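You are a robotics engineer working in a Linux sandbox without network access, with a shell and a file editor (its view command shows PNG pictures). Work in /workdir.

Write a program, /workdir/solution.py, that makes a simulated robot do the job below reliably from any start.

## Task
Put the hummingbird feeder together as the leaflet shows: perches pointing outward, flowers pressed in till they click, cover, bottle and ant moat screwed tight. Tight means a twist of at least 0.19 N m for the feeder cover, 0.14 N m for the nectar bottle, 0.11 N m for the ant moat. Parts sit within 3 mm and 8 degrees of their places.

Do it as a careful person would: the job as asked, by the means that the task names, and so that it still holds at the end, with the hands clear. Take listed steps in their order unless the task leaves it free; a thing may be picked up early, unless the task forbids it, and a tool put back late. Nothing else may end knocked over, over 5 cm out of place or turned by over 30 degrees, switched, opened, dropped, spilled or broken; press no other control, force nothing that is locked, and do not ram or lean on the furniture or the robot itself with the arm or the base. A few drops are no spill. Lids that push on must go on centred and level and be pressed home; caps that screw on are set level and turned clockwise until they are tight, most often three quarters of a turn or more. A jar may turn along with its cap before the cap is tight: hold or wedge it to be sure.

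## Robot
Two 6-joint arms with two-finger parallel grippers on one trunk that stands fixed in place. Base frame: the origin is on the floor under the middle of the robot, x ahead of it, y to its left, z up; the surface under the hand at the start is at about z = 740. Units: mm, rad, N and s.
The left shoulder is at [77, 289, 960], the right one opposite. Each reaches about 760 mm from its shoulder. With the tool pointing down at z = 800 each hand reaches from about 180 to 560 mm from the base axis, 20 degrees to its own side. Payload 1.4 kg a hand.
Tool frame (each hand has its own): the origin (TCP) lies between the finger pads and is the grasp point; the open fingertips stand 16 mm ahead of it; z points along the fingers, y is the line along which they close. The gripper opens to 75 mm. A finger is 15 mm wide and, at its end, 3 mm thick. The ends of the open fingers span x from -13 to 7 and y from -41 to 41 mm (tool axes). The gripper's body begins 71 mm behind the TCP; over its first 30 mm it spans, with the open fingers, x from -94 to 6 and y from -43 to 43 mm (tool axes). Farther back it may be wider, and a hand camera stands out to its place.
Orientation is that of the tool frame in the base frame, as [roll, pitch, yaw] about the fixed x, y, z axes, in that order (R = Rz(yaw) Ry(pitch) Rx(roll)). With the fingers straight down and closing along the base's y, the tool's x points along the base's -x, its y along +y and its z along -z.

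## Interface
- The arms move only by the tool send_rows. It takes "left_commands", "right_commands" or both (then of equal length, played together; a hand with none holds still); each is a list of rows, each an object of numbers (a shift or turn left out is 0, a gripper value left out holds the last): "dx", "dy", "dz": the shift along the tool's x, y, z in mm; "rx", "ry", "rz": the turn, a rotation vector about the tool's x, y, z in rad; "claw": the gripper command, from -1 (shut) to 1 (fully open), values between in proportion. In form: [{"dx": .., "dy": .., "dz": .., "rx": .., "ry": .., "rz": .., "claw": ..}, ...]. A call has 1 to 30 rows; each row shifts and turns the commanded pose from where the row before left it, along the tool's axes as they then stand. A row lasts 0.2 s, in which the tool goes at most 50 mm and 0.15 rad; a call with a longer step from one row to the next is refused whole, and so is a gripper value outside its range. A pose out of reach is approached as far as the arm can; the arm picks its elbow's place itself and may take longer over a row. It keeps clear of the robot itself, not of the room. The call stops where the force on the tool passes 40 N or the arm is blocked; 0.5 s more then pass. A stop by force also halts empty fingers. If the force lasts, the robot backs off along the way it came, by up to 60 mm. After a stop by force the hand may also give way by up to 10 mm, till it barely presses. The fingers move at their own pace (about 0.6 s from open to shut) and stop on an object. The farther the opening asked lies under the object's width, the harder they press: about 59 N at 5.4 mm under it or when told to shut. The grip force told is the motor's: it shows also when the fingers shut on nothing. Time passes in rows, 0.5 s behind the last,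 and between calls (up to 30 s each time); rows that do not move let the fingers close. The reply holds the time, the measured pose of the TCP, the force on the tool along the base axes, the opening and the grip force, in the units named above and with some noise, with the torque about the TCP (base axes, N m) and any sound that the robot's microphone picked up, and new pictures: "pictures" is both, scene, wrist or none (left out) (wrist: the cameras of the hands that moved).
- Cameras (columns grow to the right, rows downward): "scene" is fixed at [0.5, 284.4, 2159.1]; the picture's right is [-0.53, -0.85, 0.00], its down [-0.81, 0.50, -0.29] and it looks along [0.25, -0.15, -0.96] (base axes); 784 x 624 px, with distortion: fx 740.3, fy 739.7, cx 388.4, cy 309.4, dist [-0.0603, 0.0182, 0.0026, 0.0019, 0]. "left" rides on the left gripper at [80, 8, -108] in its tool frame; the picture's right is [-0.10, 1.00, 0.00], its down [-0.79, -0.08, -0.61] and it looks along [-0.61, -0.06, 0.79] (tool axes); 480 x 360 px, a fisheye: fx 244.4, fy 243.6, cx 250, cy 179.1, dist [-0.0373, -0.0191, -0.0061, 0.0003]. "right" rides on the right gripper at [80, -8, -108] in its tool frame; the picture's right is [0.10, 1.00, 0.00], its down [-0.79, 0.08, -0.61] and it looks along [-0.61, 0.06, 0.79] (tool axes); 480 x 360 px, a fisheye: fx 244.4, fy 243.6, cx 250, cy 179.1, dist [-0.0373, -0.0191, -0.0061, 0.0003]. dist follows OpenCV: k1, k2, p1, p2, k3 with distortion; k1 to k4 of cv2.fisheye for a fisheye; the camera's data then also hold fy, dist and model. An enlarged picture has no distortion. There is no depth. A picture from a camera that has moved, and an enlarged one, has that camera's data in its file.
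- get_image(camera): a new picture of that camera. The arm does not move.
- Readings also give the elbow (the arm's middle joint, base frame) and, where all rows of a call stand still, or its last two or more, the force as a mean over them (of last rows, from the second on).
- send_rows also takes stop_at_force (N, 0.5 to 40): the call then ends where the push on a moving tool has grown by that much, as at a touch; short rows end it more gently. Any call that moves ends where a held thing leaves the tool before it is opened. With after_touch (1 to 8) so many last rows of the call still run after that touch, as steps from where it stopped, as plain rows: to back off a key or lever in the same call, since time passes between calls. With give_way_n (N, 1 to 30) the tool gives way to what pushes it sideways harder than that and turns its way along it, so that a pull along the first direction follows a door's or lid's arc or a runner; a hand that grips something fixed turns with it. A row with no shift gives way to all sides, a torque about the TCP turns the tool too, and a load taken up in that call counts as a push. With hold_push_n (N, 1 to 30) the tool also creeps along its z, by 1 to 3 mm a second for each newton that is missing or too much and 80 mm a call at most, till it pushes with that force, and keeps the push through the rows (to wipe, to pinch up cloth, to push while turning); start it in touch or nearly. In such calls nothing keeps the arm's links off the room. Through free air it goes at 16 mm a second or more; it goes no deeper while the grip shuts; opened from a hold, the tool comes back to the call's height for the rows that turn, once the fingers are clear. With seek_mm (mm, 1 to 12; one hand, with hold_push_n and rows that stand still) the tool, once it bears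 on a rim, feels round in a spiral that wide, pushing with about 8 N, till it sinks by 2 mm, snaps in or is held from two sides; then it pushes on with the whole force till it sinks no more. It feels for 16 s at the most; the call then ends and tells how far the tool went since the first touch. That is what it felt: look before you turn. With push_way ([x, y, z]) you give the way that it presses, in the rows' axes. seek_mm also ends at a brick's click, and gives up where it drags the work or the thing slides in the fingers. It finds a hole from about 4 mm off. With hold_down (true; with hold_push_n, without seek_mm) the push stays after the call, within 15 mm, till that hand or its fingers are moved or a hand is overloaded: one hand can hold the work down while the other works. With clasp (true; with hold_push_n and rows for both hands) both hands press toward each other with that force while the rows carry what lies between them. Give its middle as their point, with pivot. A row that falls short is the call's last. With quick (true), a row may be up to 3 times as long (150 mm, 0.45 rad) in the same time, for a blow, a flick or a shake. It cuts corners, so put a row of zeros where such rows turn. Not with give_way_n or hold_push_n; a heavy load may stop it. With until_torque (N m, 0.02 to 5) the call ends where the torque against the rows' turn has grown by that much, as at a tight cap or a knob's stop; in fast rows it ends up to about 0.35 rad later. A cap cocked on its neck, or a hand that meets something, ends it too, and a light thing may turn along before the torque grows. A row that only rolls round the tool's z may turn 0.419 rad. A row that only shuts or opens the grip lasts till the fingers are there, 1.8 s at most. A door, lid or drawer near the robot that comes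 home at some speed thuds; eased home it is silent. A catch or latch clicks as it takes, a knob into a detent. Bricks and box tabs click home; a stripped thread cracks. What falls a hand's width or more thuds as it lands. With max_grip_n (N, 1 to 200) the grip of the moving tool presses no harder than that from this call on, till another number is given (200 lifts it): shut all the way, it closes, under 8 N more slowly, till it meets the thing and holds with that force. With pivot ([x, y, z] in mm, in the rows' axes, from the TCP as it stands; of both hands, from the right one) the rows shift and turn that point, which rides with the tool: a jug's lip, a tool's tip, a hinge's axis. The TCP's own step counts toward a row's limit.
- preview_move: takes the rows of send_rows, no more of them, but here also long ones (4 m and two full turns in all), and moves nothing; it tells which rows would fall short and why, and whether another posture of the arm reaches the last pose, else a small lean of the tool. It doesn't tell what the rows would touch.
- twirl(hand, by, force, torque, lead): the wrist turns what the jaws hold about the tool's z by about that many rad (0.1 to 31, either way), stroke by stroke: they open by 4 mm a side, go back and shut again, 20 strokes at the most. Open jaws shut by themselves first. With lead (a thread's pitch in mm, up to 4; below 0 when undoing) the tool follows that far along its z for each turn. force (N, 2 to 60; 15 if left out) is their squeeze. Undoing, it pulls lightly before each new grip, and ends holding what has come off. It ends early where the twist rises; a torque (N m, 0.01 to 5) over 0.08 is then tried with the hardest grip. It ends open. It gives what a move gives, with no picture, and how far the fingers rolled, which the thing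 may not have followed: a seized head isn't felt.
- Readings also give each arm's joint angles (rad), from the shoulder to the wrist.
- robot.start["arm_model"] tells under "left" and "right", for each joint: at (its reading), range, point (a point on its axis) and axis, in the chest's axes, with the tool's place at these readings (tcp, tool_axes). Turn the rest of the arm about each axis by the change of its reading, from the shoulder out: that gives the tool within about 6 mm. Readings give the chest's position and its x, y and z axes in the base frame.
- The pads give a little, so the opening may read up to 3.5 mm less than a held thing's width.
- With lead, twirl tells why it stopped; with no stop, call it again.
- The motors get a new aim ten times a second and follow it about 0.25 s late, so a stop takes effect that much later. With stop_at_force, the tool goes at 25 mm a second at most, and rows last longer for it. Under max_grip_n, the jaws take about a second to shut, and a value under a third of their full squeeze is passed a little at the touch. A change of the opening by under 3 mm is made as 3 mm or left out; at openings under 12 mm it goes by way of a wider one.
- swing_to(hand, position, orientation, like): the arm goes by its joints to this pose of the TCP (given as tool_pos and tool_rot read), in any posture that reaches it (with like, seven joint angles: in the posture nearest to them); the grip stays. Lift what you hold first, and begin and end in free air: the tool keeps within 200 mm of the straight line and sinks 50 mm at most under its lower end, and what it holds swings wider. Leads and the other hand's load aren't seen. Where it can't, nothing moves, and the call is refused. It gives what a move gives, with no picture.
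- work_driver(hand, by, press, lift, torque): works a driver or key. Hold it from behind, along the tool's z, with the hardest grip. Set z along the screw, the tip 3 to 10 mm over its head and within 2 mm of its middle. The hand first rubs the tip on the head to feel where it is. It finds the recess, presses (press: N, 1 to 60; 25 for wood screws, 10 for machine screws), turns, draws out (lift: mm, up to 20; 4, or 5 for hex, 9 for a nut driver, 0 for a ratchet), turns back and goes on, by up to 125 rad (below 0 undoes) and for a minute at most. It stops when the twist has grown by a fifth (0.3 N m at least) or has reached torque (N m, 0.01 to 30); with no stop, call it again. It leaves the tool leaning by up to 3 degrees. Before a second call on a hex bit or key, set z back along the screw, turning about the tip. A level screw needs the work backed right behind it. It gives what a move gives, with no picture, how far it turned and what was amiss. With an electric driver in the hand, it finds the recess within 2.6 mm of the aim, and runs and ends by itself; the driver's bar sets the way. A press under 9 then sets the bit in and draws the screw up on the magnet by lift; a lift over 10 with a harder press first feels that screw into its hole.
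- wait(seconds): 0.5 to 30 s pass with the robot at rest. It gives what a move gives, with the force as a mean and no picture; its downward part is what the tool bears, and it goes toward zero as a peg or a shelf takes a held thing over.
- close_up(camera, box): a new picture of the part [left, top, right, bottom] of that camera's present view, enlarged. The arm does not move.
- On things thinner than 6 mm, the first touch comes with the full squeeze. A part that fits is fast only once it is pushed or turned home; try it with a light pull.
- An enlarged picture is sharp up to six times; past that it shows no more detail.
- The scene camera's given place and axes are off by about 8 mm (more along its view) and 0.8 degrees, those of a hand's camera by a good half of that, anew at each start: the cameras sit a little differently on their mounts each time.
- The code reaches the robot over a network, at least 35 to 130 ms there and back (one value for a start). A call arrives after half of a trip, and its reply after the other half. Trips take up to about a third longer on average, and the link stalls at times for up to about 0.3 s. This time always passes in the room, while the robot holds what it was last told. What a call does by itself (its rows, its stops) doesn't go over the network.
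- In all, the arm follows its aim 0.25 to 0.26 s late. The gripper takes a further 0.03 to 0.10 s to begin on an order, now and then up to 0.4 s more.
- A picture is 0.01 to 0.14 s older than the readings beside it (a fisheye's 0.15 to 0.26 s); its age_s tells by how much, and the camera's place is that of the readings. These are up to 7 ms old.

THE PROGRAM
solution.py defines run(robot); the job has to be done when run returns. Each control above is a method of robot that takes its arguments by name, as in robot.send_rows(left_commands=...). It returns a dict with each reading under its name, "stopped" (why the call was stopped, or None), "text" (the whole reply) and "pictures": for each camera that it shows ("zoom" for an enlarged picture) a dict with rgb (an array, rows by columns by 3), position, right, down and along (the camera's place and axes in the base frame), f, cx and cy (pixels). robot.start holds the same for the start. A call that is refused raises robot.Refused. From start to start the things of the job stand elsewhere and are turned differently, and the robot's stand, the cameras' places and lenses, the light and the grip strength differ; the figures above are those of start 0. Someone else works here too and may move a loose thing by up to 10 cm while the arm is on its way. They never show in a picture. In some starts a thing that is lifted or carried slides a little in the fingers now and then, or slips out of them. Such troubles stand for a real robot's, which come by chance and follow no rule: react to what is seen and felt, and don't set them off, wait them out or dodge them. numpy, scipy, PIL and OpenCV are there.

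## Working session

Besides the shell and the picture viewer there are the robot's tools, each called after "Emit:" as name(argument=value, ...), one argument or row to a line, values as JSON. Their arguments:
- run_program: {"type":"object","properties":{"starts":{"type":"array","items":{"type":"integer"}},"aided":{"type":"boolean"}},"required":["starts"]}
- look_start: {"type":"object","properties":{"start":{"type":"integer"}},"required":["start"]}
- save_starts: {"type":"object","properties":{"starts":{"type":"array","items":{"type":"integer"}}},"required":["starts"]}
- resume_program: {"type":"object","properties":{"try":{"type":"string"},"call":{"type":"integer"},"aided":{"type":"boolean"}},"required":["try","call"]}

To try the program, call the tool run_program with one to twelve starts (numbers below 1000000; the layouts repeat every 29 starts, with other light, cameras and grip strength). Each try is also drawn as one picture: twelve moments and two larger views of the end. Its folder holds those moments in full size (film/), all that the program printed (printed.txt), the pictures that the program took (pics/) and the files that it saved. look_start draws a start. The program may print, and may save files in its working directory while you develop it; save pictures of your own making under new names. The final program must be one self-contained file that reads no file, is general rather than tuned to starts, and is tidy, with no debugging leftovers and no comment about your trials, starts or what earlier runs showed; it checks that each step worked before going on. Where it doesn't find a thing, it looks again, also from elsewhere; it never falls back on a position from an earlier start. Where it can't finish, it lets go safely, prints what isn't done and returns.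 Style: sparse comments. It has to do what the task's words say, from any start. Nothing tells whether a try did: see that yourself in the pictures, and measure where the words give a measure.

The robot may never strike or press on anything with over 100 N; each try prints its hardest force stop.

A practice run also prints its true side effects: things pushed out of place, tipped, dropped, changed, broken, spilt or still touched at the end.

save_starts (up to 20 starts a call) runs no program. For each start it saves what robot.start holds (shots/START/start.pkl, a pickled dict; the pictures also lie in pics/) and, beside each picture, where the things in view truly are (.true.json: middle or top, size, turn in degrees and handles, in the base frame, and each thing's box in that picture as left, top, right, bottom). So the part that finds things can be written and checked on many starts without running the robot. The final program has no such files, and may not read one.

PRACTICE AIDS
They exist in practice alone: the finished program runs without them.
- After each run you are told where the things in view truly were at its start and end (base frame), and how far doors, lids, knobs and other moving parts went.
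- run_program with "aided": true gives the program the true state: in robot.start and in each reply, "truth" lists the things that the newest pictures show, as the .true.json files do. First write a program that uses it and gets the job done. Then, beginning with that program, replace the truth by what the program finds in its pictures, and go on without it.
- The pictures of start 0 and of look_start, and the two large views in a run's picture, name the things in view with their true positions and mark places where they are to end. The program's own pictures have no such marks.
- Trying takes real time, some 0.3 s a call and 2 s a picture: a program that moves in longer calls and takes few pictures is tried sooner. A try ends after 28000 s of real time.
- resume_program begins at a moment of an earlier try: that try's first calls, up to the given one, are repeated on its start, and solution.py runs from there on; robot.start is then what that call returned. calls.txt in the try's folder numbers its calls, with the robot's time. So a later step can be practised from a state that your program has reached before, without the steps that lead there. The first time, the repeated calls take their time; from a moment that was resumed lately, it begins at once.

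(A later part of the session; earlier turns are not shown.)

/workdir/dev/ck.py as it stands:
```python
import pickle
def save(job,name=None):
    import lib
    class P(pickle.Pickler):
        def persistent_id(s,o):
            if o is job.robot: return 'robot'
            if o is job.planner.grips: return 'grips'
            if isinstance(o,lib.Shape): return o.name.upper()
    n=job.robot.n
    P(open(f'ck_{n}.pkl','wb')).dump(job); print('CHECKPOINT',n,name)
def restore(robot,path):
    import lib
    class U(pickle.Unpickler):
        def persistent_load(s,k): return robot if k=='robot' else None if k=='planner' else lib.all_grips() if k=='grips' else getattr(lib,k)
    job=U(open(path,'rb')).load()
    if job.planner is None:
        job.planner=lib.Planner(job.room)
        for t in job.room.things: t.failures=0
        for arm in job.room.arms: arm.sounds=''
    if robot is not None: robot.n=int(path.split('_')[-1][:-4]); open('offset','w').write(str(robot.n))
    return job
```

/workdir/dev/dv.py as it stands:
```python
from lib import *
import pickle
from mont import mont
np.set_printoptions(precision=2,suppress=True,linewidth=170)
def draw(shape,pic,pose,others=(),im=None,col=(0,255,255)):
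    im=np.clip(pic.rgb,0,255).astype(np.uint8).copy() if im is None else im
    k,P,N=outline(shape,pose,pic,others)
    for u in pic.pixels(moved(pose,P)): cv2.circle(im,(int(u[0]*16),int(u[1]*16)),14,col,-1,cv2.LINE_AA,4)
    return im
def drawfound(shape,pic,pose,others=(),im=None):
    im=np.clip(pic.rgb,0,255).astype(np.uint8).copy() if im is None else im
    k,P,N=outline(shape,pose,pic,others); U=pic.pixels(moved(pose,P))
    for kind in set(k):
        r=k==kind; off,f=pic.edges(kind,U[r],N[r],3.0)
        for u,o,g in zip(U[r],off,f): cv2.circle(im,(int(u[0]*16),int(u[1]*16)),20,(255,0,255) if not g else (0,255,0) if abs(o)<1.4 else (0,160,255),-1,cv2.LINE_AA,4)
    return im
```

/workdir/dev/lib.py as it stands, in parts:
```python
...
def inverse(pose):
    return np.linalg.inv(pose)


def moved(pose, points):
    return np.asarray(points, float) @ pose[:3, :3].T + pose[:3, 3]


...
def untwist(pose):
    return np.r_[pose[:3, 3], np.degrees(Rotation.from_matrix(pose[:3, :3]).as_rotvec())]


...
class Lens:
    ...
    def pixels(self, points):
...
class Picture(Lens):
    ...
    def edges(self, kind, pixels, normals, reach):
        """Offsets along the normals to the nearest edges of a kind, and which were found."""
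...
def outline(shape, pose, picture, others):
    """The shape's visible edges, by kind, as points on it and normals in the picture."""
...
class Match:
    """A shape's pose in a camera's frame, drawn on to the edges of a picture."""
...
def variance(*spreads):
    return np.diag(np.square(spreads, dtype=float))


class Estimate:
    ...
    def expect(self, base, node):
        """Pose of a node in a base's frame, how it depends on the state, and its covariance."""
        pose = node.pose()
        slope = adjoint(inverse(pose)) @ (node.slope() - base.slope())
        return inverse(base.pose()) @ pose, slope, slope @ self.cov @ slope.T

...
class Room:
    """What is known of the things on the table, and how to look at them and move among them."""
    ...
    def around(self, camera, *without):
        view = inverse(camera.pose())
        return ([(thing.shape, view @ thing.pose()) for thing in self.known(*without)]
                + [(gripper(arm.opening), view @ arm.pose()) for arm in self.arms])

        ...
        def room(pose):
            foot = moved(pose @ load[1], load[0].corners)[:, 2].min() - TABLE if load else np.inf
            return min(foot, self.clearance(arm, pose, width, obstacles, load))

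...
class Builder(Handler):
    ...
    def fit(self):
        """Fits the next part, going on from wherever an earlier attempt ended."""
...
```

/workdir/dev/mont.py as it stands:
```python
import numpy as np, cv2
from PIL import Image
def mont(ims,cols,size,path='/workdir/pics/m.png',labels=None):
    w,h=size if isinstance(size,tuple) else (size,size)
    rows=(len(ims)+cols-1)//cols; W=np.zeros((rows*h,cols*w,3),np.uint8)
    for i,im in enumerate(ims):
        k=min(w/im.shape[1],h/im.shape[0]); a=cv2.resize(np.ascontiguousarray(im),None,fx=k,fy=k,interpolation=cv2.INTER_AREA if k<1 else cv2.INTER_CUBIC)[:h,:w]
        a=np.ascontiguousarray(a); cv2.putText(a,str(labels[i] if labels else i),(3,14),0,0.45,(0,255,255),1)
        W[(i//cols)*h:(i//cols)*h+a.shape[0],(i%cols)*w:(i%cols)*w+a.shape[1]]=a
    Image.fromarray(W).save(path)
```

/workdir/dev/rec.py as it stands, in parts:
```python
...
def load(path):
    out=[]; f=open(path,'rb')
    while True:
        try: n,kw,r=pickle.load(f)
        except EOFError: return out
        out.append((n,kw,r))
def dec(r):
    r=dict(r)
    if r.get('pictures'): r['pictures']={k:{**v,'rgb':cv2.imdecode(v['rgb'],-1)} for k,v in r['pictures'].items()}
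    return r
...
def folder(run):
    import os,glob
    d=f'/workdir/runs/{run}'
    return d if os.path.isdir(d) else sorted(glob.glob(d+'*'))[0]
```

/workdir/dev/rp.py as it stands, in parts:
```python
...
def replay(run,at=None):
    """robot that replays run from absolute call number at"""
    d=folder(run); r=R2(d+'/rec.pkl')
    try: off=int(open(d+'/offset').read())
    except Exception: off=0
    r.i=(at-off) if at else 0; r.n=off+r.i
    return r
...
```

```bash
cd /workdir/dev; cat src/c_vision.py; cat calls.py; ls ../runs/043_start5/ | grep ov_ | head -0; python - <<'EOF'
from rec import *
L=load(folder('043_start5')+'/rec.pkl')
for n in (229,230,231):
    print(n,L[n][0],L[n][1])
    for t in L[n][2].get('truth') or []: print('   ',t)
EOF
```

```text
# ------------------------------------------------------------------ vision

def white_balance(rgb):
    pixels = rgb.reshape(-1, 3)[::7].astype(np.float32)
    top = pixels.max(1)
    grey = pixels[(top > 60) & (top < 250) & (pixels.min(1) > 0.72 * top)]
    return 1 / np.median(grey / grey.mean(1, keepdims=True), 0) if len(grey) > 200 else np.ones(3, np.float32)


def given_pose(data):
    return frame(np.array([data['right'], data['down'], data['along']]).T, data['position'])


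class Lens:
    def __init__(self, data):
        self.focal = np.array([data['f'], data.get('fy', data['f'])], float)
        self.middle = np.array([data['cx'], data['cy']], float)
        self.size = np.array(data['rgb'].shape[1::-1])
        self.bend, self.fisheye = data.get('dist'), data.get('model') == 'fisheye'

    def pixels(self, points):
        flat = points[..., :2] / np.maximum(points[..., 2:], 1e-3)
        if self.fisheye:
            angle = np.arctan(norm(flat))[..., None]
            flat = unit(flat) * angle * np.polyval([*self.bend[::-1], 1], angle ** 2)
        elif self.bend is not None:
            square = (flat ** 2).sum(-1, keepdims=True)
            flat = flat * (1 + self.bend[0] * square + self.bend[1] * square ** 2)
        return flat * self.focal + self.middle

    def ray(self, pixel):
        flat = wanted = (np.asarray(pixel) - self.middle) / self.focal
        for _ in range(30):
            seen = (self.pixels(np.r_[flat, 1]) - self.middle) / self.focal
            flat = flat + (wanted - seen) * (1 + self.fisheye * min(flat @ flat, 1.5))
        return unit(np.r_[flat, 1])

    def shows(self, pixels, border=3):
        return ((pixels >= border) & (pixels < self.size - border)).all(-1)


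class Picture(Lens):
    def __init__(self, data, camera, balance):
        super().__init__(data)
        self.camera, self.maps = camera, {}
        self.rgb = cv2.GaussianBlur(data['rgb'].astype(np.float32) * balance, (0, 0), 0.8)

    def colour(self, name):
        """How strong a colour is in each pixel, and which pixels have it (0.5: maybe)."""
        if name not in self.maps:
            r, g, b = cv2.split(self.rgb)
            value = np.maximum(np.maximum(r, g), b) + 12
            if name == 'red':
                strength = r - np.maximum(g, b)
                has = (strength > 0.2 * value) & (g - b < 0.3 * strength)
            elif name == 'green':
                strength = np.maximum(g - np.maximum(r, b), np.minimum(g - 2 * b, 4 * g - 3 * r) * (value < 70))
                has = strength > 0.13 * value
            elif name == 'yellow':
                strength = np.maximum(g - b - 0.2 * value, 0)
                has = np.searchsorted((0.06, 0.18), strength / value) / 2 * (r > 0.9 * g) * (g > 0.52 * r)
            elif name == 'wood':
                strength = r - b
                has = (strength > 0.16 * value) & (g > 0.7 * r) & (g < 0.99 * r) & (value > 70)
                has &= self.colour('yellow')[1] == 0
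            elif name == 'ring':
                patch = np.ones((9, 9), np.uint8)
                ground = cv2.morphologyEx(self.rgb, cv2.MORPH_CLOSE, patch)
                pale = (ground.min(2) > 70) & (ground[..., 0] < 1.14 * ground[..., 1:].min(2))
                strength = cv2.morphologyEx((r - g) / value, cv2.MORPH_TOPHAT, patch)
                strength *= cv2.erode(pale.astype(np.uint8), patch[2:, 2:])
                has = strength > 0.05
            elif name == 'maroon':
                strength = -self.rgb.mean(2)
                has = (value < 80) & (r > np.maximum(g, b))
            elif name == 'black':
                strength = -self.rgb.mean(2)
                has = (value < 95) & (value - 12 - self.rgb.min(2) < 25)
            else:
                strength, has = value, value > 80
            self.maps[name] = strength, has.astype(np.float32)
        return self.maps[name]

    def paint(self, pieces, pose, canvas=None, scale=1.0, corner=(0, 0)):
        canvas = np.zeros(self.size[::-1], np.uint8) if canvas is None else canvas
        for piece in pieces:
            points = moved(pose, piece.corners)
            if points[:, 2].min() > 5:
                pixels = (self.pixels(points) * scale - corner) * 8
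                cv2.fillConvexPoly(canvas, cv2.convexHull(pixels.astype(np.int32)), 1, shift=3)
        return canvas

    def edges(self, kind, pixels, normals, reach):
        """Offsets along the normals to the nearest edges of a kind, and which were found."""
        step = max(0.5, reach / 20)
        count, pad = int(reach / step) + 1, int(round(max(2.5, 2 * step) / step))
        offsets = np.arange(-count - pad, count + pad + 1) * step
        lines = (pixels[:, None] + offsets[:, None] * normals[:, None]).astype(np.float32)
        strength, has = (cv2.remap(image, lines, None, cv2.INTER_LINEAR, borderMode=cv2.BORDER_REPLICATE)
                         for image in self.colour(kind))
        near = max(1, int(1 / step))

        def at(values, offset):
            return values[:, pad + offset:pad + offset + 2 * count + 1]

        inner, outer = at(strength, -pad), at(strength, pad)
        fall = at(strength, -near) - at(strength, near)
        if kind == 'ring':
            response = at(strength, 0) / 0.1 * at(has, 0)
        elif kind == 'hole':
            response = -fall / (0.25 * outer) * (inner < 0.82 * outer)
        elif kind == 'pale':
            response = abs(fall) / 12
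        elif kind == 'black':
            response = fall / 25 * (outer < 1.35 * inner) * at(has, -pad)
        elif kind == 'maroon':
            response = fall / 40 * (outer < 2 * inner - 30) * at(has, -pad)
        else:
            response = fall / (0.2 * abs(inner) + 4) * (outer < 0.55 * inner) * (at(has, -pad) > 0.4)
        offsets = offsets[pad:-pad]
        peak = np.clip((response * np.exp(-(offsets / reach) ** 2)).argmax(1), 1, 2 * count - 1)
        rows = np.arange(len(peak))
        before, top, after = ((response if kind in ('ring', 'pale') else abs(fall))[rows, peak + i] for i in (-1, 0, 1))
        between = np.clip((before - after) / np.minimum(2 * (before - 2 * top + after), -1e-6), -1, 1)
        offsets, found = offsets[peak] + between * step, response[rows, peak] > 0.45
        if kind == 'red' and not found.all():
            offsets[~found], found[~found] = self.edges('maroon', pixels[~found], normals[~found], reach)
        return offsets, found


def rim(corners, pose, picture, spacing):
    """Points along the outline of a convex body, and its outward normals in the picture."""
    pixels = picture.pixels(moved(pose, corners))
    first = cv2.convexHull(pixels.astype(np.float32), returnPoints=False)[:, 0]
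    last = np.roll(first, -1)
    sides = pixels[last] - pixels[first]
    ends = np.cumsum(norm(sides))
    count = int(np.clip(ends[-1] / spacing, 10, 400))
    along = (np.arange(count) + 0.5) * ends[-1] / count
    side = np.minimum(np.searchsorted(ends, along), len(ends) - 1)
    short = ((ends[side] - along) / (norm(sides)[side] + 1e-9))[:, None]
    return corners[first[side]] * short + corners[last[side]] * (1 - short), unit(sides[side, ::-1] * (1, -1))


def outline(shape, pose, picture, others):
    """The shape's visible edges, by kind, as points on it and normals in the picture."""
    eye = inverse(pose)[:3, 3]
    spacing = max(3.0, shape.radius * picture.focal[0] / pose[2, 3] / 28)
    found = [(piece.colour, piece, *rim(piece.corners, pose, picture, spacing)) for piece in shape.pieces]
    found += [('hole', None, *rim(hole, pose, picture, spacing * 0.6)) for hole in shape.holes if eye[2] > hole[0, 2]]
    for radius, height in shape.rings:
        circle = lathe([(radius + 0.3, height)], 90)
        along = np.diff(picture.pixels(moved(pose, np.vstack([circle, circle[:1]]))), axis=0)
        facing = (unit(circle[:, :2]) * unit(eye - circle)[:, :2]).sum(1) > 0.15
        found.append(('ring', None, circle[facing], unit(along[facing, ::-1] * (1, -1))))
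    kinds = np.concatenate([[kind] * len(points) for kind, _, points, _ in found])
    owners = np.concatenate([[id(piece)] * len(points) for _, piece, points, _ in found])
    points, normals = (np.vstack([row[i] for row in found]) for i in (2, 3))
    seen, border = moved(pose, points), owners != id(None)
    beside = np.c_[normals * seen[:, 2:] / picture.focal[0], np.zeros(len(seen))]
    keep = picture.shows(picture.pixels(seen), 4) & (seen[:, 2] > 20)
    for piece in shape.pieces:
        rows = np.flatnonzero(keep & (owners != id(piece)))
        for offset in (1, 4):
            run = piece.entry(eye, (seen[rows] + offset * border[rows, None] * beside[rows]) @ pose[:3, :3])
            same = border[rows] & (kinds[rows] == piece.colour)
            keep[rows[run < np.where(same, np.inf, 0.97)]] = False
    for other, place in others:
        for piece in other.pieces:
            centre = moved(place, piece.centre)
            rows = np.flatnonzero(keep & (norm(np.cross(unit(seen), centre)) < piece.radius + 5))
            for offset in (-4, 4) if len(rows) else ():
                run = piece.entry(inverse(place)[:3, 3], (seen[rows] + offset * beside[rows]) @ place[:3, :3])
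                keep[rows[run < np.where(kinds[rows] == piece.colour, np.inf, 0.98)]] = False
    return kinds[keep], points[keep], normals[keep]


class Match:
    """A shape's pose in a camera's frame, drawn on to the edges of a picture."""

    def __init__(self, shape, picture, pose, spread, others=(), reach=20.0):
        self.pose, self.score, self.hits, self.merit = pose, 0.0, 0.0, -np.inf
        start, prior = pose, np.zeros((7, 7))
        prior[:6, :6], prior[6, 6] = np.linalg.inv(spread), 6.0
        swell = 0.0
        for reach in [*(reach * 0.65 ** np.arange(int(np.log(max(reach / 3, 1)) / 0.43) + 1)), 3.0, 3.0]:
            if moved(self.pose, shape.centre)[2] < 30:
                return
            kinds, points, normals = outline(shape, self.pose, picture, others)
            if len(points) < 12:
                return
            goals = picture.pixels(moved(self.pose, points))
            found = np.zeros(len(points), bool)
            for kind in set(kinds):
                rows = kinds == kind
                offsets, found[rows] = picture.edges(kind, goals[rows], normals[rows], reach)
                goals[rows] += offsets[:, None] * normals[rows]
            trust = found * np.where(kinds == 'pale', 0.3, 1.0) / (reach / 3) ** 2
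            swells = np.select([kinds == 'hole', kinds == 'ring'], [-1.0, 0.0], 1.0)
            for _ in range(3):
                seen = moved(self.pose, points)
                misses = ((picture.pixels(seen) - goals) * normals).sum(1) + swell * swells
                slope = np.c_[normals, -(normals * seen[:, :2]).sum(1) / seen[:, 2]] * picture.focal[0] / seen[:, 2:]
                slope = slope @ self.pose[:3, :3]
                slope = np.c_[slope, np.radians(np.cross(points, slope)), swells]
                weights = trust / (1 + (misses / (reach / 4)) ** 2)
                info, pull = slope.T @ (slope * weights[:, None]), slope.T @ (weights * misses)
                step = -np.linalg.solve(info + prior, pull + prior @ np.r_[untwist(inverse(start) @ self.pose), swell])
                self.pose, swell = self.pose @ twist(step[:6]), swell + step[6]
        # The quadratic cost that the picture alone sets about the pose, with the swell taken out.
        pull = pull + info @ step + prior[6] * swell
        link = info[:6, 6] / (info[6, 6] + prior[6, 6])
        self.info, self.pull = info[:6, :6] - np.outer(link, info[6, :6]), pull[:6] - link * pull[6]
        hits = found * np.clip(1.6 - abs(misses) / 1.3, 0, 1)
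        weights = np.where(kinds == 'pale', 0.4, 1.0)
        self.score, self.hits, self.merit = np.average(hits, weights=weights), hits @ weights, (hits - 0.55) @ weights


def search(shape, picture, poses, spread, others, tries=8):
    """Matches for the poses whose silhouettes, shifted freely, cover the picture best."""
    middle = moved(poses[0], shape.centre)
    size = shape.radius * picture.focal[0] / middle[2]
    scale = min(1.0, (60 if shape.rings else 26) / size)
    half = int(size * scale * 1.35) + 2
    worths, ranked = {}, []
    for colour in {piece.colour for piece in shape.pieces} - {'pale'}:
        hidden = np.zeros(picture.size[::-1], np.uint8)
        for other, place in others:
            if other.colour in (colour, 'black'):
                picture.paint(other.pieces, place, hidden)
        worth = 2 * picture.colour(colour)[1] - 1
        if shape.rings:
            worth = cv2.GaussianBlur(np.minimum(picture.colour('ring')[0], 0.2) - 0.01, (0, 0), 1 / scale)
        worth = cv2.resize(worth * (1 - hidden), None, fx=scale, fy=scale, interpolation=cv2.INTER_AREA)
        worths[colour] = np.pad(worth.astype(np.float32), half)
    for pose in poses:
        centre, covers = moved(pose, shape.centre), 0
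        corner = picture.pixels(centre) * scale - half
        for colour, worth in worths.items():
            stamp = np.zeros((2 * half + 1,) * 2, np.float32)
            picture.paint([piece for piece in shape.pieces if piece.colour == colour], pose, stamp, scale, corner)
            for radius, height in shape.rings:
                circle = lathe([(radius, height)], 120)
                circle = circle[(circle[:, :2] * (inverse(pose)[:3, 3] - circle)[:, :2]).sum(1) > 0]
                pixels = np.clip(picture.pixels(moved(pose, circle)) * scale - corner, 0, 2 * half).round().astype(int)
                stamp[pixels[:, 1], pixels[:, 0]] = 1
            covers = covers + cv2.matchTemplate(worth, stamp, cv2.TM_CCORR)
        _, cover, _, where = cv2.minMaxLoc(covers)
        ray = np.r_[((np.array(where) + 0.5) / scale - 0.5 - picture.middle) / picture.focal, 1]
        ranked.append((-cover, len(ranked), shift(*(unit(ray) * norm(centre) - centre)) @ pose))
    chosen = []
    for _, _, pose in sorted(ranked):
        if len(chosen) < tries and all(gap(pose, other)[1] > 11 for other in chosen):
            chosen.append(pose)
    return [Match(shape, picture, pose, spread, others, max(8.0, size / 7)) for pose in chosen]
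import sys,glob
from dv import *
from rec import *
def brief(path,a,b,text=False):
    L=load(path); off=0
    try: off=int(open(path.replace('rec.pkl','offset')).read())
    except Exception: pass
    for i,(n,kw,r) in enumerate(L):
        if not a<=i+off<=b or n=='start': continue
        if n in('close_up','get_image'): print(i+off,n,kw.get('camera')); continue
        side=kw.get('hand') or ('left' if 'left_commands' in kw else 'right'); rows=kw.get(side+'_commands',[])
        s=np.array([[q.get(k,0) for k in ROW_KEYS] for q in rows]).reshape(-1,6).sum(0); s[3:]=np.degrees(s[3:])
        o={k:v for k,v in kw.items() if 'commands' not in k and k!='hand'}
        print(i+off,n[:5],side[0],len(rows),s.round(1),o or '','>',np.array(r[side+'_tool_pos']),'F',np.array(r[side+'_wrist_force']),'M',np.array(r[side+'_moment']),'w',r[side+'_gripper_width'],r[side+'_finger_force'],r['stopped'] or '',extra(r))
def extra(r):
    return ' | '.join(l for l in r['text'].split('\n') if not l.startswith(('time_s','left_','right_','chest','left joints','right joints')))
def pics(path,ns,cols=4,size=300):
    L=load(path); off=0
    try: off=int(open(path.replace('rec.pkl','offset')).read())
    except Exception: pass
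    has=[i+off for i,(n,k,r) in enumerate(L) if n in('close_up','get_image')]; ns=[min(has,key=lambda h:abs(h-n)) for n in ns]
    import os; ov=lambda n:path.replace('rec.pkl',f'ov_{n}.jpg')
    ims=[cv2.imread(ov(n))[...,::-1] if os.path.exists(ov(n)) else list(dec(L[n-off][2])['pictures'].values())[0]['rgb'] for n in ns]; mont(ims,min(cols,len(ims)),size,labels=ns)
if __name__=='__main__':
    p=folder(sys.argv[1])+'/rec.pkl'
    if sys.argv[2]=='p': pics(p,[int(a) for a in sys.argv[4:]],4,int(sys.argv[3]))
    else: brief(p,int(sys.argv[2]),int(sys.argv[3]))
def picture(run,n,room,side):
    p=folder(run)+'/rec.pkl'; L=load(p)
    try: off=int(open(p.replace('rec.pkl','offset')).read())
    except Exception: off=0
    cam=room.scene if side=='scene' else room.arms[side=='right'].camera
    return Picture(list(dec(L[n-off][2])['pictures'].values())[0],cam,cam.balance)
229 send_rows {'right_commands': [{'dx': 0.0, 'dy': 0.0, 'dz': 0.0, 'rx': 0.0, 'ry': 0.0, 'rz': 0.0}, {'dx': 0.0, 'dy': 0.0, 'dz': 0.0, 'rx': 0.0, 'ry': 0.0, 'rz': 0.0}, {'dx': 0.0, 'dy': 0.0, 'dz': 0.0, 'rx': 0.0, 'ry': 0.0, 'rz': 0.0}, {'dx': 0.0, 'dy': 0.0, 'dz': 0.0, 'rx': 0.0, 'ry': 0.0, 'rz': 0.0}], 'hold_push_n': 3, 'push_way': [0.1458854955026386, -0.010715565882384826, 0.9892434477163696]}
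    {'name': 'feeder basin', 'centre': [350.0, -138.0, 754.0], 'size': [174.0, 165.0, 28.0], 'yaw': 121.0, 'tilt': 0, 'foot_top_z': [740.0, 768.0]}
    {'name': 'perch', 'centre': [296.0, 228.0, 746.0], 'size': [46.0, 36.0, 26.0], 'yaw': 149.0, 'tilt': 27, 'foot_top_z': [724.0, 768.0]}
    {'name': 'perch', 'centre': [668.0, 218.0, 746.0], 'size': [46.0, 36.0, 26.0], 'yaw': 94.0, 'tilt': 27, 'foot_top_z': [724.0, 768.0]}
    {'name': 'perch', 'centre': [311.0, -222.0, 769.0], 'size': [46.0, 36.0, 26.0], 'yaw': -112.0, 'tilt': 1, 'foot_top_z': [755.0, 782.0]}
    {'name': 'perch', 'centre': [333.0, 556.0, 746.0], 'size': [46.0, 36.0, 26.0], 'yaw': -79.0, 'tilt': 27, 'foot_top_z': [724.0, 768.0]}
    {'name': 'perch', 'centre': [414.0, -200.0, 757.0], 'size': [46.0, 36.0, 26.0], 'yaw': -41.0, 'tilt': 0, 'foot_top_z': [744.0, 770.0]}
    {'name': 'feeder cover', 'centre': [345.0, -141.0, 776.0], 'size': [130.0, 130.0, 32.0], 'yaw': 161.0, 'tilt': 0, 'foot_top_z': [760.0, 792.0]}
    {'name': 'feeding flower', 'centre': [311.0, 485.0, 750.0], 'size': [27.0, 26.0, 21.0], 'yaw': -35.0, 'tilt': 0, 'foot_top_z': [740.0, 761.0]}
    {'name': 'feeding flower', 'centre': [560.0, 422.0, 750.0], 'size': [27.0, 26.0, 21.0], 'yaw': 118.0, 'tilt': 0, 'foot_top_z': [740.0, 761.0]}
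    {'name': 'feeding flower', 'centre': [326.0, 328.0, 750.0], 'size': [27.0, 26.0, 21.0], 'yaw': 169.0, 'tilt': 0, 'foot_top_z': [740.0, 761.0]}
    {'name': 'feeding flower', 'centre': [426.0, 586.0, 750.0], 'size': [27.0, 26.0, 21.0], 'yaw': 169.0, 'tilt': 0, 'foot_top_z': [740.0, 761.0]}
    {'name': 'feeding flower', 'centre': [531.0, 356.0, 750.0], 'size': [27.0, 26.0, 21.0], 'yaw': 135.0, 'tilt': 0, 'foot_top_z': [740.0, 761.0]}
    {'name': 'nectar bottle', 'centre': [594.0, -28.0, 768.0], 'size': [56.0, 56.0, 174.0], 'yaw': -130.0, 'tilt': 90, 'foot_top_z': [740.0, 796.0]}
    {'name': 'ant moat', 'centre': [436.0, -25.0, 762.0], 'size': [45.0, 45.0, 67.0], 'yaw': -55.0, 'tilt': 90, 'foot_top_z': [740.0, 785.0]}
    {'name': 'bottle block', 'centre': [569.0, -124.0, 755.0], 'size': [100.0, 90.0, 30.0], 'yaw': -79.0, 'tilt': 0, 'foot_top_z': [740.0, 770.0]}
    {'name': 'drying board', 'centre': [450.0, 390.0, 750.0], 'size': [270.0, 130.0, 20.0], 'yaw': -90.0, 'tilt': 0, 'foot_top_z': [740.0, 760.0]}
230 close_up {'camera': 'right', 'box': [210, 103, 304, 196]}
    {'name': 'feeder basin', 'centre': [350.0, -138.0, 754.0], 'size': [174.0, 165.0, 28.0], 'yaw': 121.0, 'tilt': 0, 'foot_top_z': [740.0, 768.0]}
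    {'name': 'perch', 'centre': [296.0, 228.0, 746.0], 'size': [46.0, 36.0, 26.0], 'yaw': 149.0, 'tilt': 27, 'foot_top_z': [724.0, 768.0]}
    {'name': 'perch', 'centre': [668.0, 218.0, 746.0], 'size': [46.0, 36.0, 26.0], 'yaw': 94.0, 'tilt': 27, 'foot_top_z': [724.0, 768.0]}
    {'name': 'perch', 'centre': [311.0, -222.0, 769.0], 'size': [46.0, 36.0, 26.0], 'yaw': -112.0, 'tilt': 1, 'foot_top_z': [755.0, 782.0]}
    {'name': 'perch', 'centre': [333.0, 556.0, 746.0], 'size': [46.0, 36.0, 26.0], 'yaw': -79.0, 'tilt': 27, 'foot_top_z': [724.0, 768.0]}
    {'name': 'perch', 'centre': [414.0, -200.0, 757.0], 'size': [46.0, 36.0, 26.0], 'yaw': -41.0, 'tilt': 0, 'foot_top_z': [744.0, 770.0]}
    {'name': 'feeder cover', 'centre': [345.0, -141.0, 776.0], 'size': [130.0, 130.0, 32.0], 'yaw': 161.0, 'tilt': 0, 'foot_top_z': [760.0, 792.0]}
    {'name': 'feeding flower', 'centre': [311.0, 485.0, 750.0], 'size': [27.0, 26.0, 21.0], 'yaw': -35.0, 'tilt': 0, 'foot_top_z': [740.0, 761.0]}
    {'name': 'feeding flower', 'centre': [560.0, 422.0, 750.0], 'size': [27.0, 26.0, 21.0], 'yaw': 118.0, 'tilt': 0, 'foot_top_z': [740.0, 761.0]}
    {'name': 'feeding flower', 'centre': [326.0, 328.0, 750.0], 'size': [27.0, 26.0, 21.0], 'yaw': 169.0, 'tilt': 0, 'foot_top_z': [740.0, 761.0]}
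    {'name': 'feeding flower', 'centre': [426.0, 586.0, 750.0], 'size': [27.0, 26.0, 21.0], 'yaw': 169.0, 'tilt': 0, 'foot_top_z': [740.0, 761.0]}
    {'name': 'feeding flower', 'centre': [531.0, 356.0, 750.0], 'size': [27.0, 26.0, 21.0], 'yaw': 135.0, 'tilt': 0, 'foot_top_z': [740.0, 761.0]}
    {'name': 'nectar bottle', 'centre': [594.0, -28.0, 768.0], 'size': [56.0, 56.0, 174.0], 'yaw': -130.0, 'tilt': 90, 'foot_top_z': [740.0, 796.0]}
    {'name': 'ant moat', 'centre': [436.0, -25.0, 762.0], 'size': [45.0, 45.0, 67.0], 'yaw': -55.0, 'tilt': 90, 'foot_top_z': [740.0, 785.0]}
    {'name': 'bottle block', 'centre': [569.0, -124.0, 755.0], 'size': [100.0, 90.0, 30.0], 'yaw': -79.0, 'tilt': 0, 'foot_top_z': [740.0, 770.0]}
    {'name': 'drying board', 'centre': [450.0, 390.0, 750.0], 'size': [270.0, 130.0, 20.0], 'yaw': -90.0, 'tilt': 0, 'foot_top_z': [740.0, 760.0]}
231 close_up {'camera': 'right', 'box': [175, 60, 326, 211]}
    {'name': 'feeder basin', 'centre': [350.0, -138.0, 754.0], 'size': [174.0, 165.0, 28.0], 'yaw': 121.0, 'tilt': 0, 'foot_top_z': [740.0, 768.0]}
    {'name': 'perch', 'centre': [296.0, 228.0, 746.0], 'size': [46.0, 36.0, 26.0], 'yaw': 149.0, 'tilt': 27, 'foot_top_z': [724.0, 768.0]}
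    {'name': 'perch', 'centre': [668.0, 218.0, 746.0], 'size': [46.0, 36.0, 26.0], 'yaw': 94.0, 'tilt': 27, 'foot_top_z': [724.0, 768.0]}
    {'name': 'perch', 'centre': [311.0, -222.0, 769.0], 'size': [46.0, 36.0, 26.0], 'yaw': -112.0, 'tilt': 1, 'foot_top_z': [755.0, 782.0]}
    {'name': 'perch', 'centre': [333.0, 556.0, 746.0], 'size': [46.0, 36.0, 26.0], 'yaw': -79.0, 'tilt': 27, 'foot_top_z': [724.0, 768.0]}
    {'name': 'perch', 'centre': [414.0, -200.0, 757.0], 'size': [46.0, 36.0, 26.0], 'yaw': -41.0, 'tilt': 0, 'foot_top_z': [744.0, 770.0]}
    {'name': 'feeder cover', 'centre': [345.0, -141.0, 776.0], 'size': [130.0, 130.0, 32.0], 'yaw': 161.0, 'tilt': 0, 'foot_top_z': [760.0, 792.0]}
    {'name': 'feeding flower', 'centre': [311.0, 485.0, 750.0], 'size': [27.0, 26.0, 21.0], 'yaw': -35.0, 'tilt': 0, 'foot_top_z': [740.0, 761.0]}
    {'name': 'feeding flower', 'centre': [560.0, 422.0, 750.0], 'size': [27.0, 26.0, 21.0], 'yaw': 118.0, 'tilt': 0, 'foot_top_z': [740.0, 761.0]}
    {'name': 'feeding flower', 'centre': [326.0, 328.0, 750.0], 'size': [27.0, 26.0, 21.0], 'yaw': 169.0, 'tilt': 0, 'foot_top_z': [740.0, 761.0]}
    {'name': 'feeding flower', 'centre': [426.0, 586.0, 750.0], 'size': [27.0, 26.0, 21.0], 'yaw': 169.0, 'tilt': 0, 'foot_top_z': [740.0, 761.0]}
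    {'name': 'feeding flower', 'centre': [531.0, 356.0, 750.0], 'size': [27.0, 26.0, 21.0], 'yaw': 135.0, 'tilt': 0, 'foot_top_z': [740.0, 761.0]}
    {'name': 'nectar bottle', 'centre': [594.0, -28.0, 768.0], 'size': [56.0, 56.0, 174.0], 'yaw': -130.0, 'tilt': 90, 'foot_top_z': [740.0, 796.0]}
    {'name': 'ant moat', 'centre': [436.0, -25.0, 762.0], 'size': [45.0, 45.0, 67.0], 'yaw': -55.0, 'tilt': 90, 'foot_top_z': [740.0, 785.0]}
    {'name': 'bottle block', 'centre': [569.0, -124.0, 755.0], 'size': [100.0, 90.0, 30.0], 'yaw': -79.0, 'tilt': 0, 'foot_top_z': [740.0, 770.0]}
    {'name': 'drying board', 'centre': [450.0, 390.0, 750.0], 'size': [270.0, 130.0, 20.0], 'yaw': -90.0, 'tilt': 0, 'foot_top_z': [740.0, 760.0]}
```

```bash
cd /workdir/dev; OMP_NUM_THREADS=1 python calls.py 043_start5 p 420 214 227 230 231 ; ./seg 043_start5 211 232 150 | grep look
```

```text
 look 211 right perch True [ 0.36 0. 0.88 47.38] [345.3 127.7 765.6] 26.7
 look 214 right perch True [31.91 0. 0.81 42.79] [ 314.6 -222.9 789.7] 0.8
 look 215 right basin True 0 [ 353.3 -143.4 753.6] 0.0
 look 217 right basin True 0 [ 352.7 -141.5 753.6] 0.0
 look 219 right basin True 0 [ 352.8 -141.4 753.7] 0.0
 look 221 right basin True 0 [ 352.6 -141.3 753.7] 0.1
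 look 223 right basin True 0 [ 352.6 -141.4 753.7] 0.1
 look 225 right basin True 0 [ 352.6 -141.3 753.7] 0.1
 look 227 right basin True 0 [ 352.6 -141.4 753.7] 0.1
 look 230 right perch True [19.35 0. 0.79 39.66] [ 314.1 -220.8 768. ] 0.4
 look 231 right basin True 0 [ 352.5 -141.1 753.7] 0.1
```

View /workdir/pics/m.png

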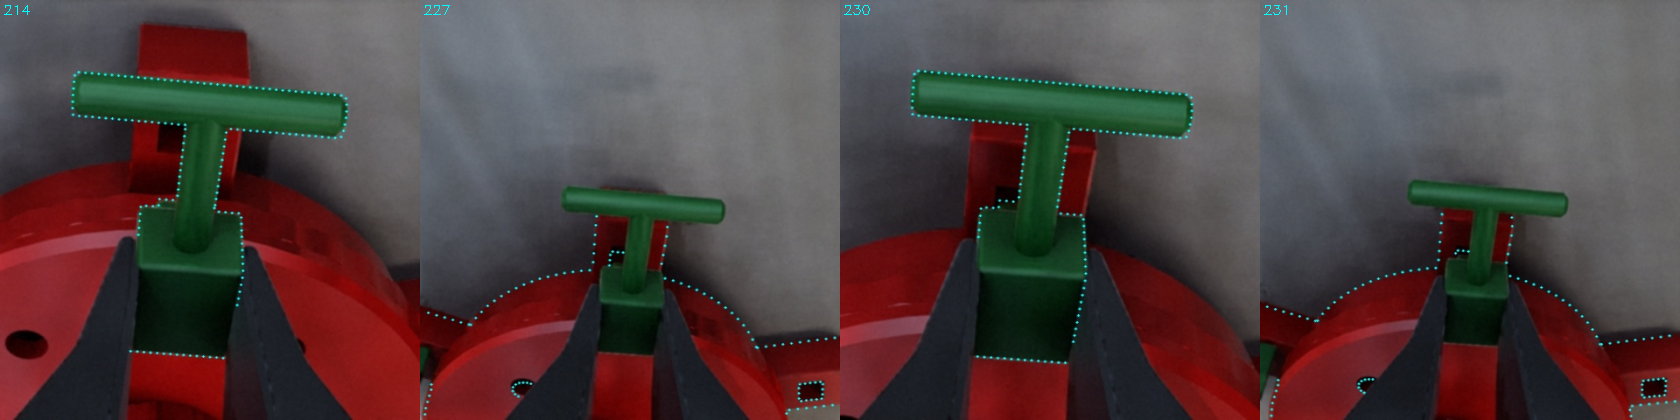

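```bash
cd /workdir/dev; OMP_NUM_THREADS=1 python - <<'EOF'
from rec import *
L=load(folder('043_start5')+'/rec.pkl')
ims=[]
for n in (214,230):
    im=dec(L[n][2])['pictures']['zoom']['rgb']; ov=cv2.imread(folder('043_start5')+f'/ov_{n}.jpg')[...,::-1]
    print(im.shape,ov.shape)
    h=im.shape[0]
    for i in (im,cv2.resize(ov,im.shape[1::-1])):
        c=i[int(.35*h):int(.9*h),int(.2*h):int(.7*h)]
        ims.append(cv2.resize((255*(c/255.)**.6).astype(np.uint8),(400,440),interpolation=cv2.INTER_CUBIC))
cv2.imwrite('/workdir/pics/m.png',np.hstack(ims)[...,::-1])
EOF
```

```text
(480, 480, 3) (480, 480, 3)
(480, 480, 3) (480, 480, 3)
```

View /workdir/pics/m.png

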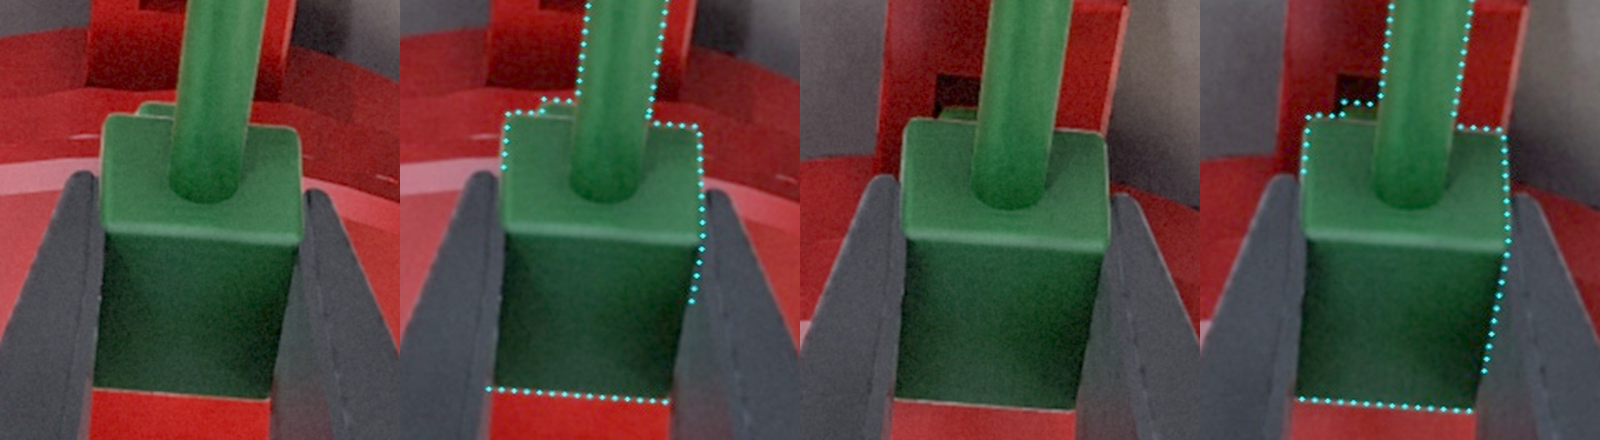

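```bash
cd /workdir/dev; OMP_NUM_THREADS=1 python - <<'EOF'
from rec import *
L=load(folder('043_start5')+'/rec.pkl')
ims=[]
for n in (227,231):
    im=dec(L[n][2])['pictures']['zoom']['rgb']; ov=cv2.imread(folder('043_start5')+f'/ov_{n}.jpg')[...,::-1]
    h=im.shape[0]
    for i in (im,cv2.resize(ov,im.shape[1::-1])):
        c=i[int(.4*h):int(.75*h),int(.35*h):int(.7*h)]
        ims.append(cv2.resize((255*(c/255.)**.6).astype(np.uint8),(400,400),interpolation=cv2.INTER_CUBIC))
cv2.imwrite('/workdir/pics/m.png',np.hstack(ims)[...,::-1])
EOF
cat rp.py
```

```text
from exp import *
import glob,sys
class R2(Replay):
    def __getattr__(s,name):
        if name=='i': raise AttributeError
        def call(**kw):
            s.i+=1; s.n+=1
            if s.i>=len(s.log) or s.log[s.i][0]!=name: raise EOFError(f'diverged at {s.n}: {name}')
            return dec(s.log[s.i][2])
        return call
def replay(run,at=None):
    """robot that replays run from absolute call number at"""
    d=folder(run); r=R2(d+'/rec.pkl')
    try: off=int(open(d+'/offset').read())
    except Exception: off=0
    r.i=(at-off) if at else 0; r.n=off+r.i
    return r
def frames(e):
    out={}; tb=e.__traceback__
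    while tb: out[tb.tb_frame.f_code.co_name]=tb.tb_frame.f_locals; tb=tb.tb_next
    return out
import os; os.makedirs('/tmp/w',exist_ok=True); os.chdir('/tmp/w')
```

View /workdir/pics/m.png

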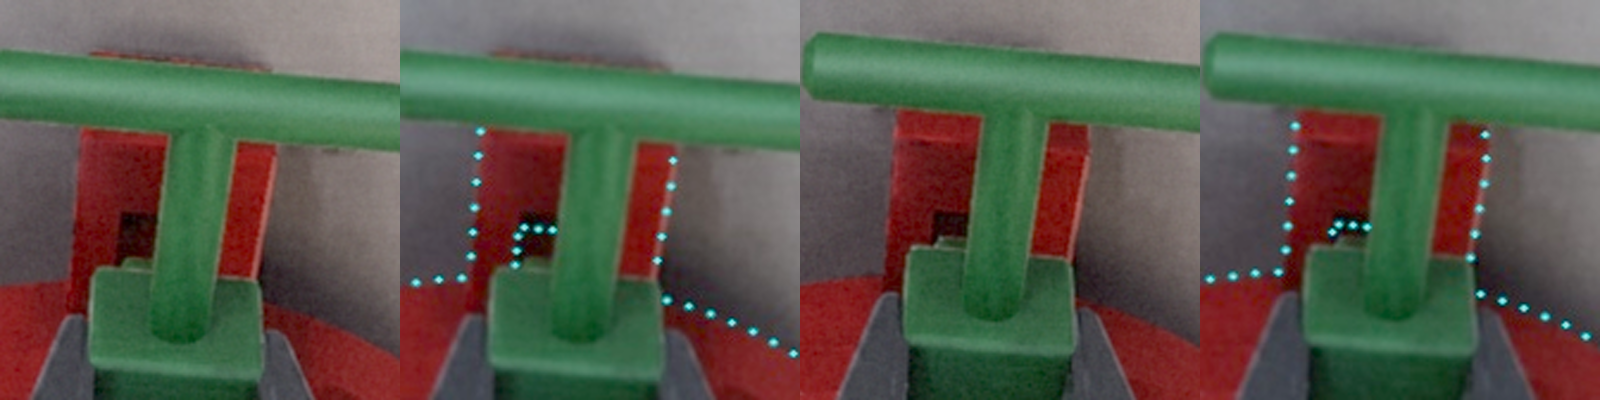

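```bash
cd /workdir/dev; cat dv.py | head -40; cat > t20.py <<'EOF'
from rp import *
import lib
run,at,stop=sys.argv[1],int(sys.argv[2]),int(sys.argv[3])
r=replay(run,at); job=ck.restore(r,folder(run)+f'/ck_{at}.pkl'); r.n=at; room=job.room
T=lib.Room.track; ims=[]
def track(self,pic,thing):
    pose,_,spread=self.estimate.expect(pic.camera,thing)
    res=T(self,pic,thing)
    if thing is self.basin:
        print('TRACK',r.n,thing.shape.name,res,np.round(self.last,2),np.sqrt(np.diag(spread)).round(2),untwist(inverse(pose)@inverse(pic.camera.pose())@thing.pose()).round(2))
        if r.n>=stop:
            import pickle; job.robot=room.robot=None
            others=self.around(pic.camera,thing); pose=inverse(pic.camera.pose())@thing.pose()
            for reach in (6,12,20):
                m=Match(thing.shape,pic,pose,variance(2,2,2,1,1,1),others,reach); print(reach,m.score,m.merit,untwist(inverse(pose)@m.pose).round(2))
            ims.append(draw(thing.shape,pic,pose,others)); ims.append(draw(thing.shape,pic,m.pose,others))
            mont(ims,2,720); raise EOFError
    return res
lib.Room.track=track
try: job.fit()
except EOFError as e: print(e)
EOF
OMP_NUM_THREADS=1 python t20.py 043_start5 202 231 | grep -v -e look -e over
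```

```text
from lib import *
import pickle
from mont import mont
np.set_printoptions(precision=2,suppress=True,linewidth=170)
def draw(shape,pic,pose,others=(),im=None,col=(0,255,255)):
    im=np.clip(pic.rgb,0,255).astype(np.uint8).copy() if im is None else im
    k,P,N=outline(shape,pose,pic,others)
    for u in pic.pixels(moved(pose,P)): cv2.circle(im,(int(u[0]*16),int(u[1]*16)),14,col,-1,cv2.LINE_AA,4)
    return im
def drawfound(shape,pic,pose,others=(),im=None):
    im=np.clip(pic.rgb,0,255).astype(np.uint8).copy() if im is None else im
    k,P,N=outline(shape,pose,pic,others); U=pic.pixels(moved(pose,P))
    for kind in set(k):
        r=k==kind; off,f=pic.edges(kind,U[r],N[r],3.0)
        for u,o,g in zip(U[r],off,f): cv2.circle(im,(int(u[0]*16),int(u[1]*16)),20,(255,0,255) if not g else (0,255,0) if abs(o)<1.4 else (0,160,255),-1,cv2.LINE_AA,4)
    return im
   present 0 [8.7]
 plan 202 perch [('right', 'main', 37, 10, array([ 318., -214.,  775.]))]
   aimed 208 [ 0.29  0.12  0.61 -0.25  0.22 -0.14]
   gripped 209 perch 14.8 15.3 0.1 [-2.4, -3.6, 1.9]
 plan 211 perch [('right', 'main', 36, 9, array([ 319., -214.,  775.]))]
TRACK 215 basin True [ 2.38  0.    0.74 18.36] [0.8  0.76 0.73 0.16 0.17 0.18] [-0.42 -0.67 -0.61 -0.04 -0.01  0.11]
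TRACK 217 basin True [37.51 10.    0.8  21.21] [0.46 0.52 0.51 0.14 0.14 0.14] [-1.46  0.91 -0.39 -0.24 -0.1   0.51]
TRACK 219 basin True [30.02  0.    0.8  20.91] [0.43 0.57 0.48 0.14 0.12 0.19] [ 0.19  0.08  0.18 -0.14 -0.21 -0.04]
TRACK 221 basin True [23.98  0.    0.82 22.28] [0.4  0.5  0.46 0.14 0.12 0.15] [ 0.04 -0.33  0.02 -0.11 -0.2  -0.05]
TRACK 223 basin True [27.42  0.    0.81 22.27] [0.39 0.47 0.45 0.14 0.12 0.13] [ 0.46 -0.27  0.01 -0.14 -0.15 -0.04]
TRACK 225 basin True [21.07  0.    0.8  21.78] [0.39 0.46 0.44 0.14 0.12 0.12] [ 0.01 -0.09  0.11 -0.13 -0.09  0.01]
TRACK 227 basin True [22.16  0.    0.83 23.98] [0.39 0.46 0.44 0.14 0.11 0.12] [ 0.59 -0.23 -0.07 -0.11 -0.14 -0.07]
   down 228 28.3 24.4 [-2.7, -1.1, 23.3] 
TRACK 231 basin True [30.59  0.    0.8  20.89] [0.48 0.53 0.51 0.14 0.12 0.12] [-0.45 -0.14 -0.32 -0.23 -0.01  0.04]
6 0.7812959919891989 19.660159319081895 [ 0.37 -0.7  -0.13 -1.56 -0.59 -0.03]
12 0.8133271578271082 21.59282694182287 [ 0.13 -0.47 -0.71 -1.84 -0.43  0.02]
20 0.8116473874397547 21.455085770059885 [ 0.04 -0.38 -0.92 -1.94 -0.38  0.03]
```

View /workdir/pics/m.png

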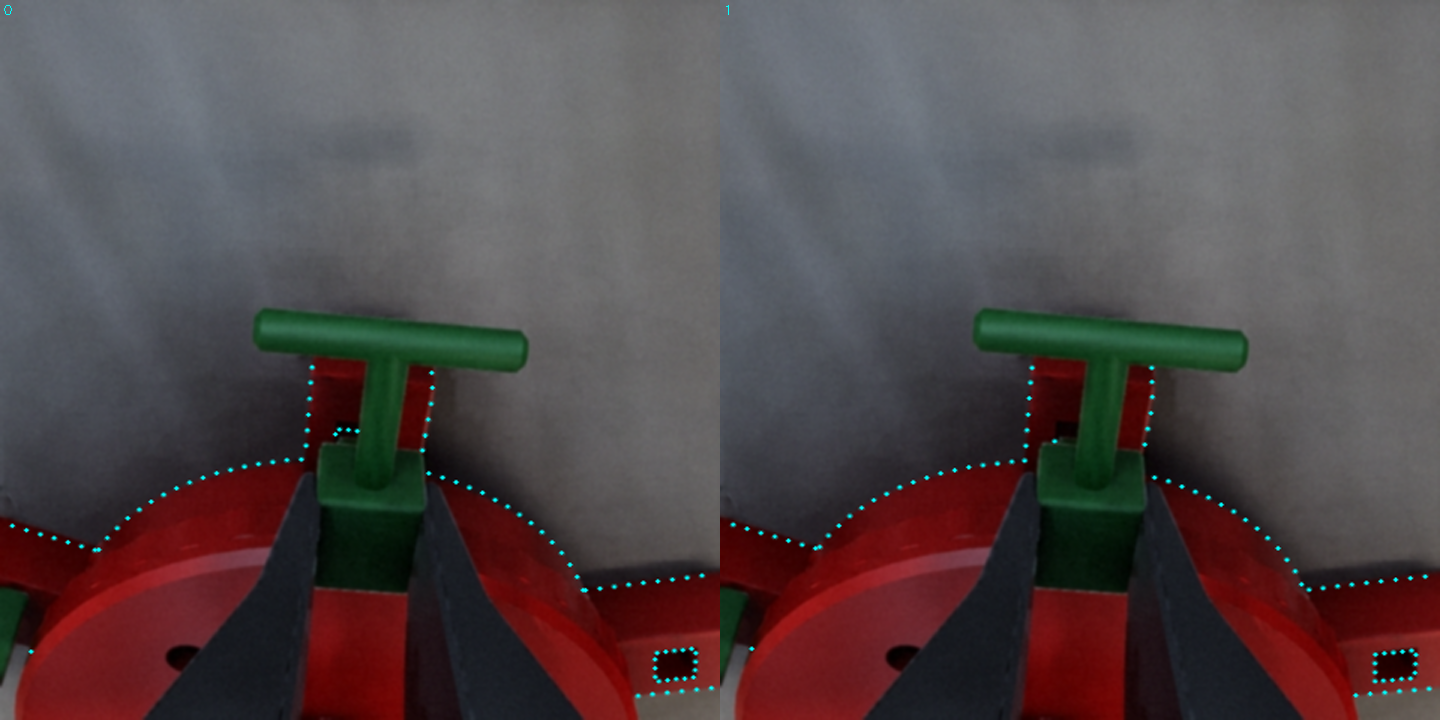

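```bash
cd /workdir/dev; grep -l seek_mm *.py ../runs/*/calls.txt 2>/dev/null | head; cat > t21.py <<'EOF'
from rp import *
import lib
run,at,stop=sys.argv[1],int(sys.argv[2]),int(sys.argv[3])
r=replay(run,at); job=ck.restore(r,folder(run)+f'/ck_{at}.pkl'); r.n=at; room=job.room
T=lib.Room.track; ims=[]
def track(self,pic,thing):
    res=T(self,pic,thing)
    if thing is self.basin and r.n>=stop:
        others=self.around(pic.camera,thing); pose=inverse(pic.camera.pose())@thing.pose()
        im=cv2.resize((255*np.clip(pic.rgb/255,0,1)**.55).astype(np.uint8),None,fx=3,fy=3,interpolation=cv2.INTER_CUBIC)
        k,P,N=outline(thing.shape,pose,pic,others); U=pic.pixels(moved(pose,P))
        for kind in set(k):
            q=k==kind; off,f=pic.edges(kind,U[q],N[q],10.0)
            for u,n,o,g in zip(U[q],N[q],off,f):
                cv2.circle(im,tuple(((u*3+1)*16).astype(int).tolist()),24,(0,255,255),-1,cv2.LINE_AA,4)
                if g: cv2.circle(im,tuple((((u+o*n)*3+1)*16).astype(int).tolist()),24,(255,255,0),-1,cv2.LINE_AA,4)
        cv2.imwrite('/workdir/pics/m.png',im[int(sys.argv[4]):,:,::-1]); raise EOFError
    return res
lib.Room.track=track
try: job.fit()
except EOFError as e: print(e)
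EOF
OMP_NUM_THREADS=1 python t21.py 043_start5 202 231 680 >/dev/null
```

```text
(no output)
```

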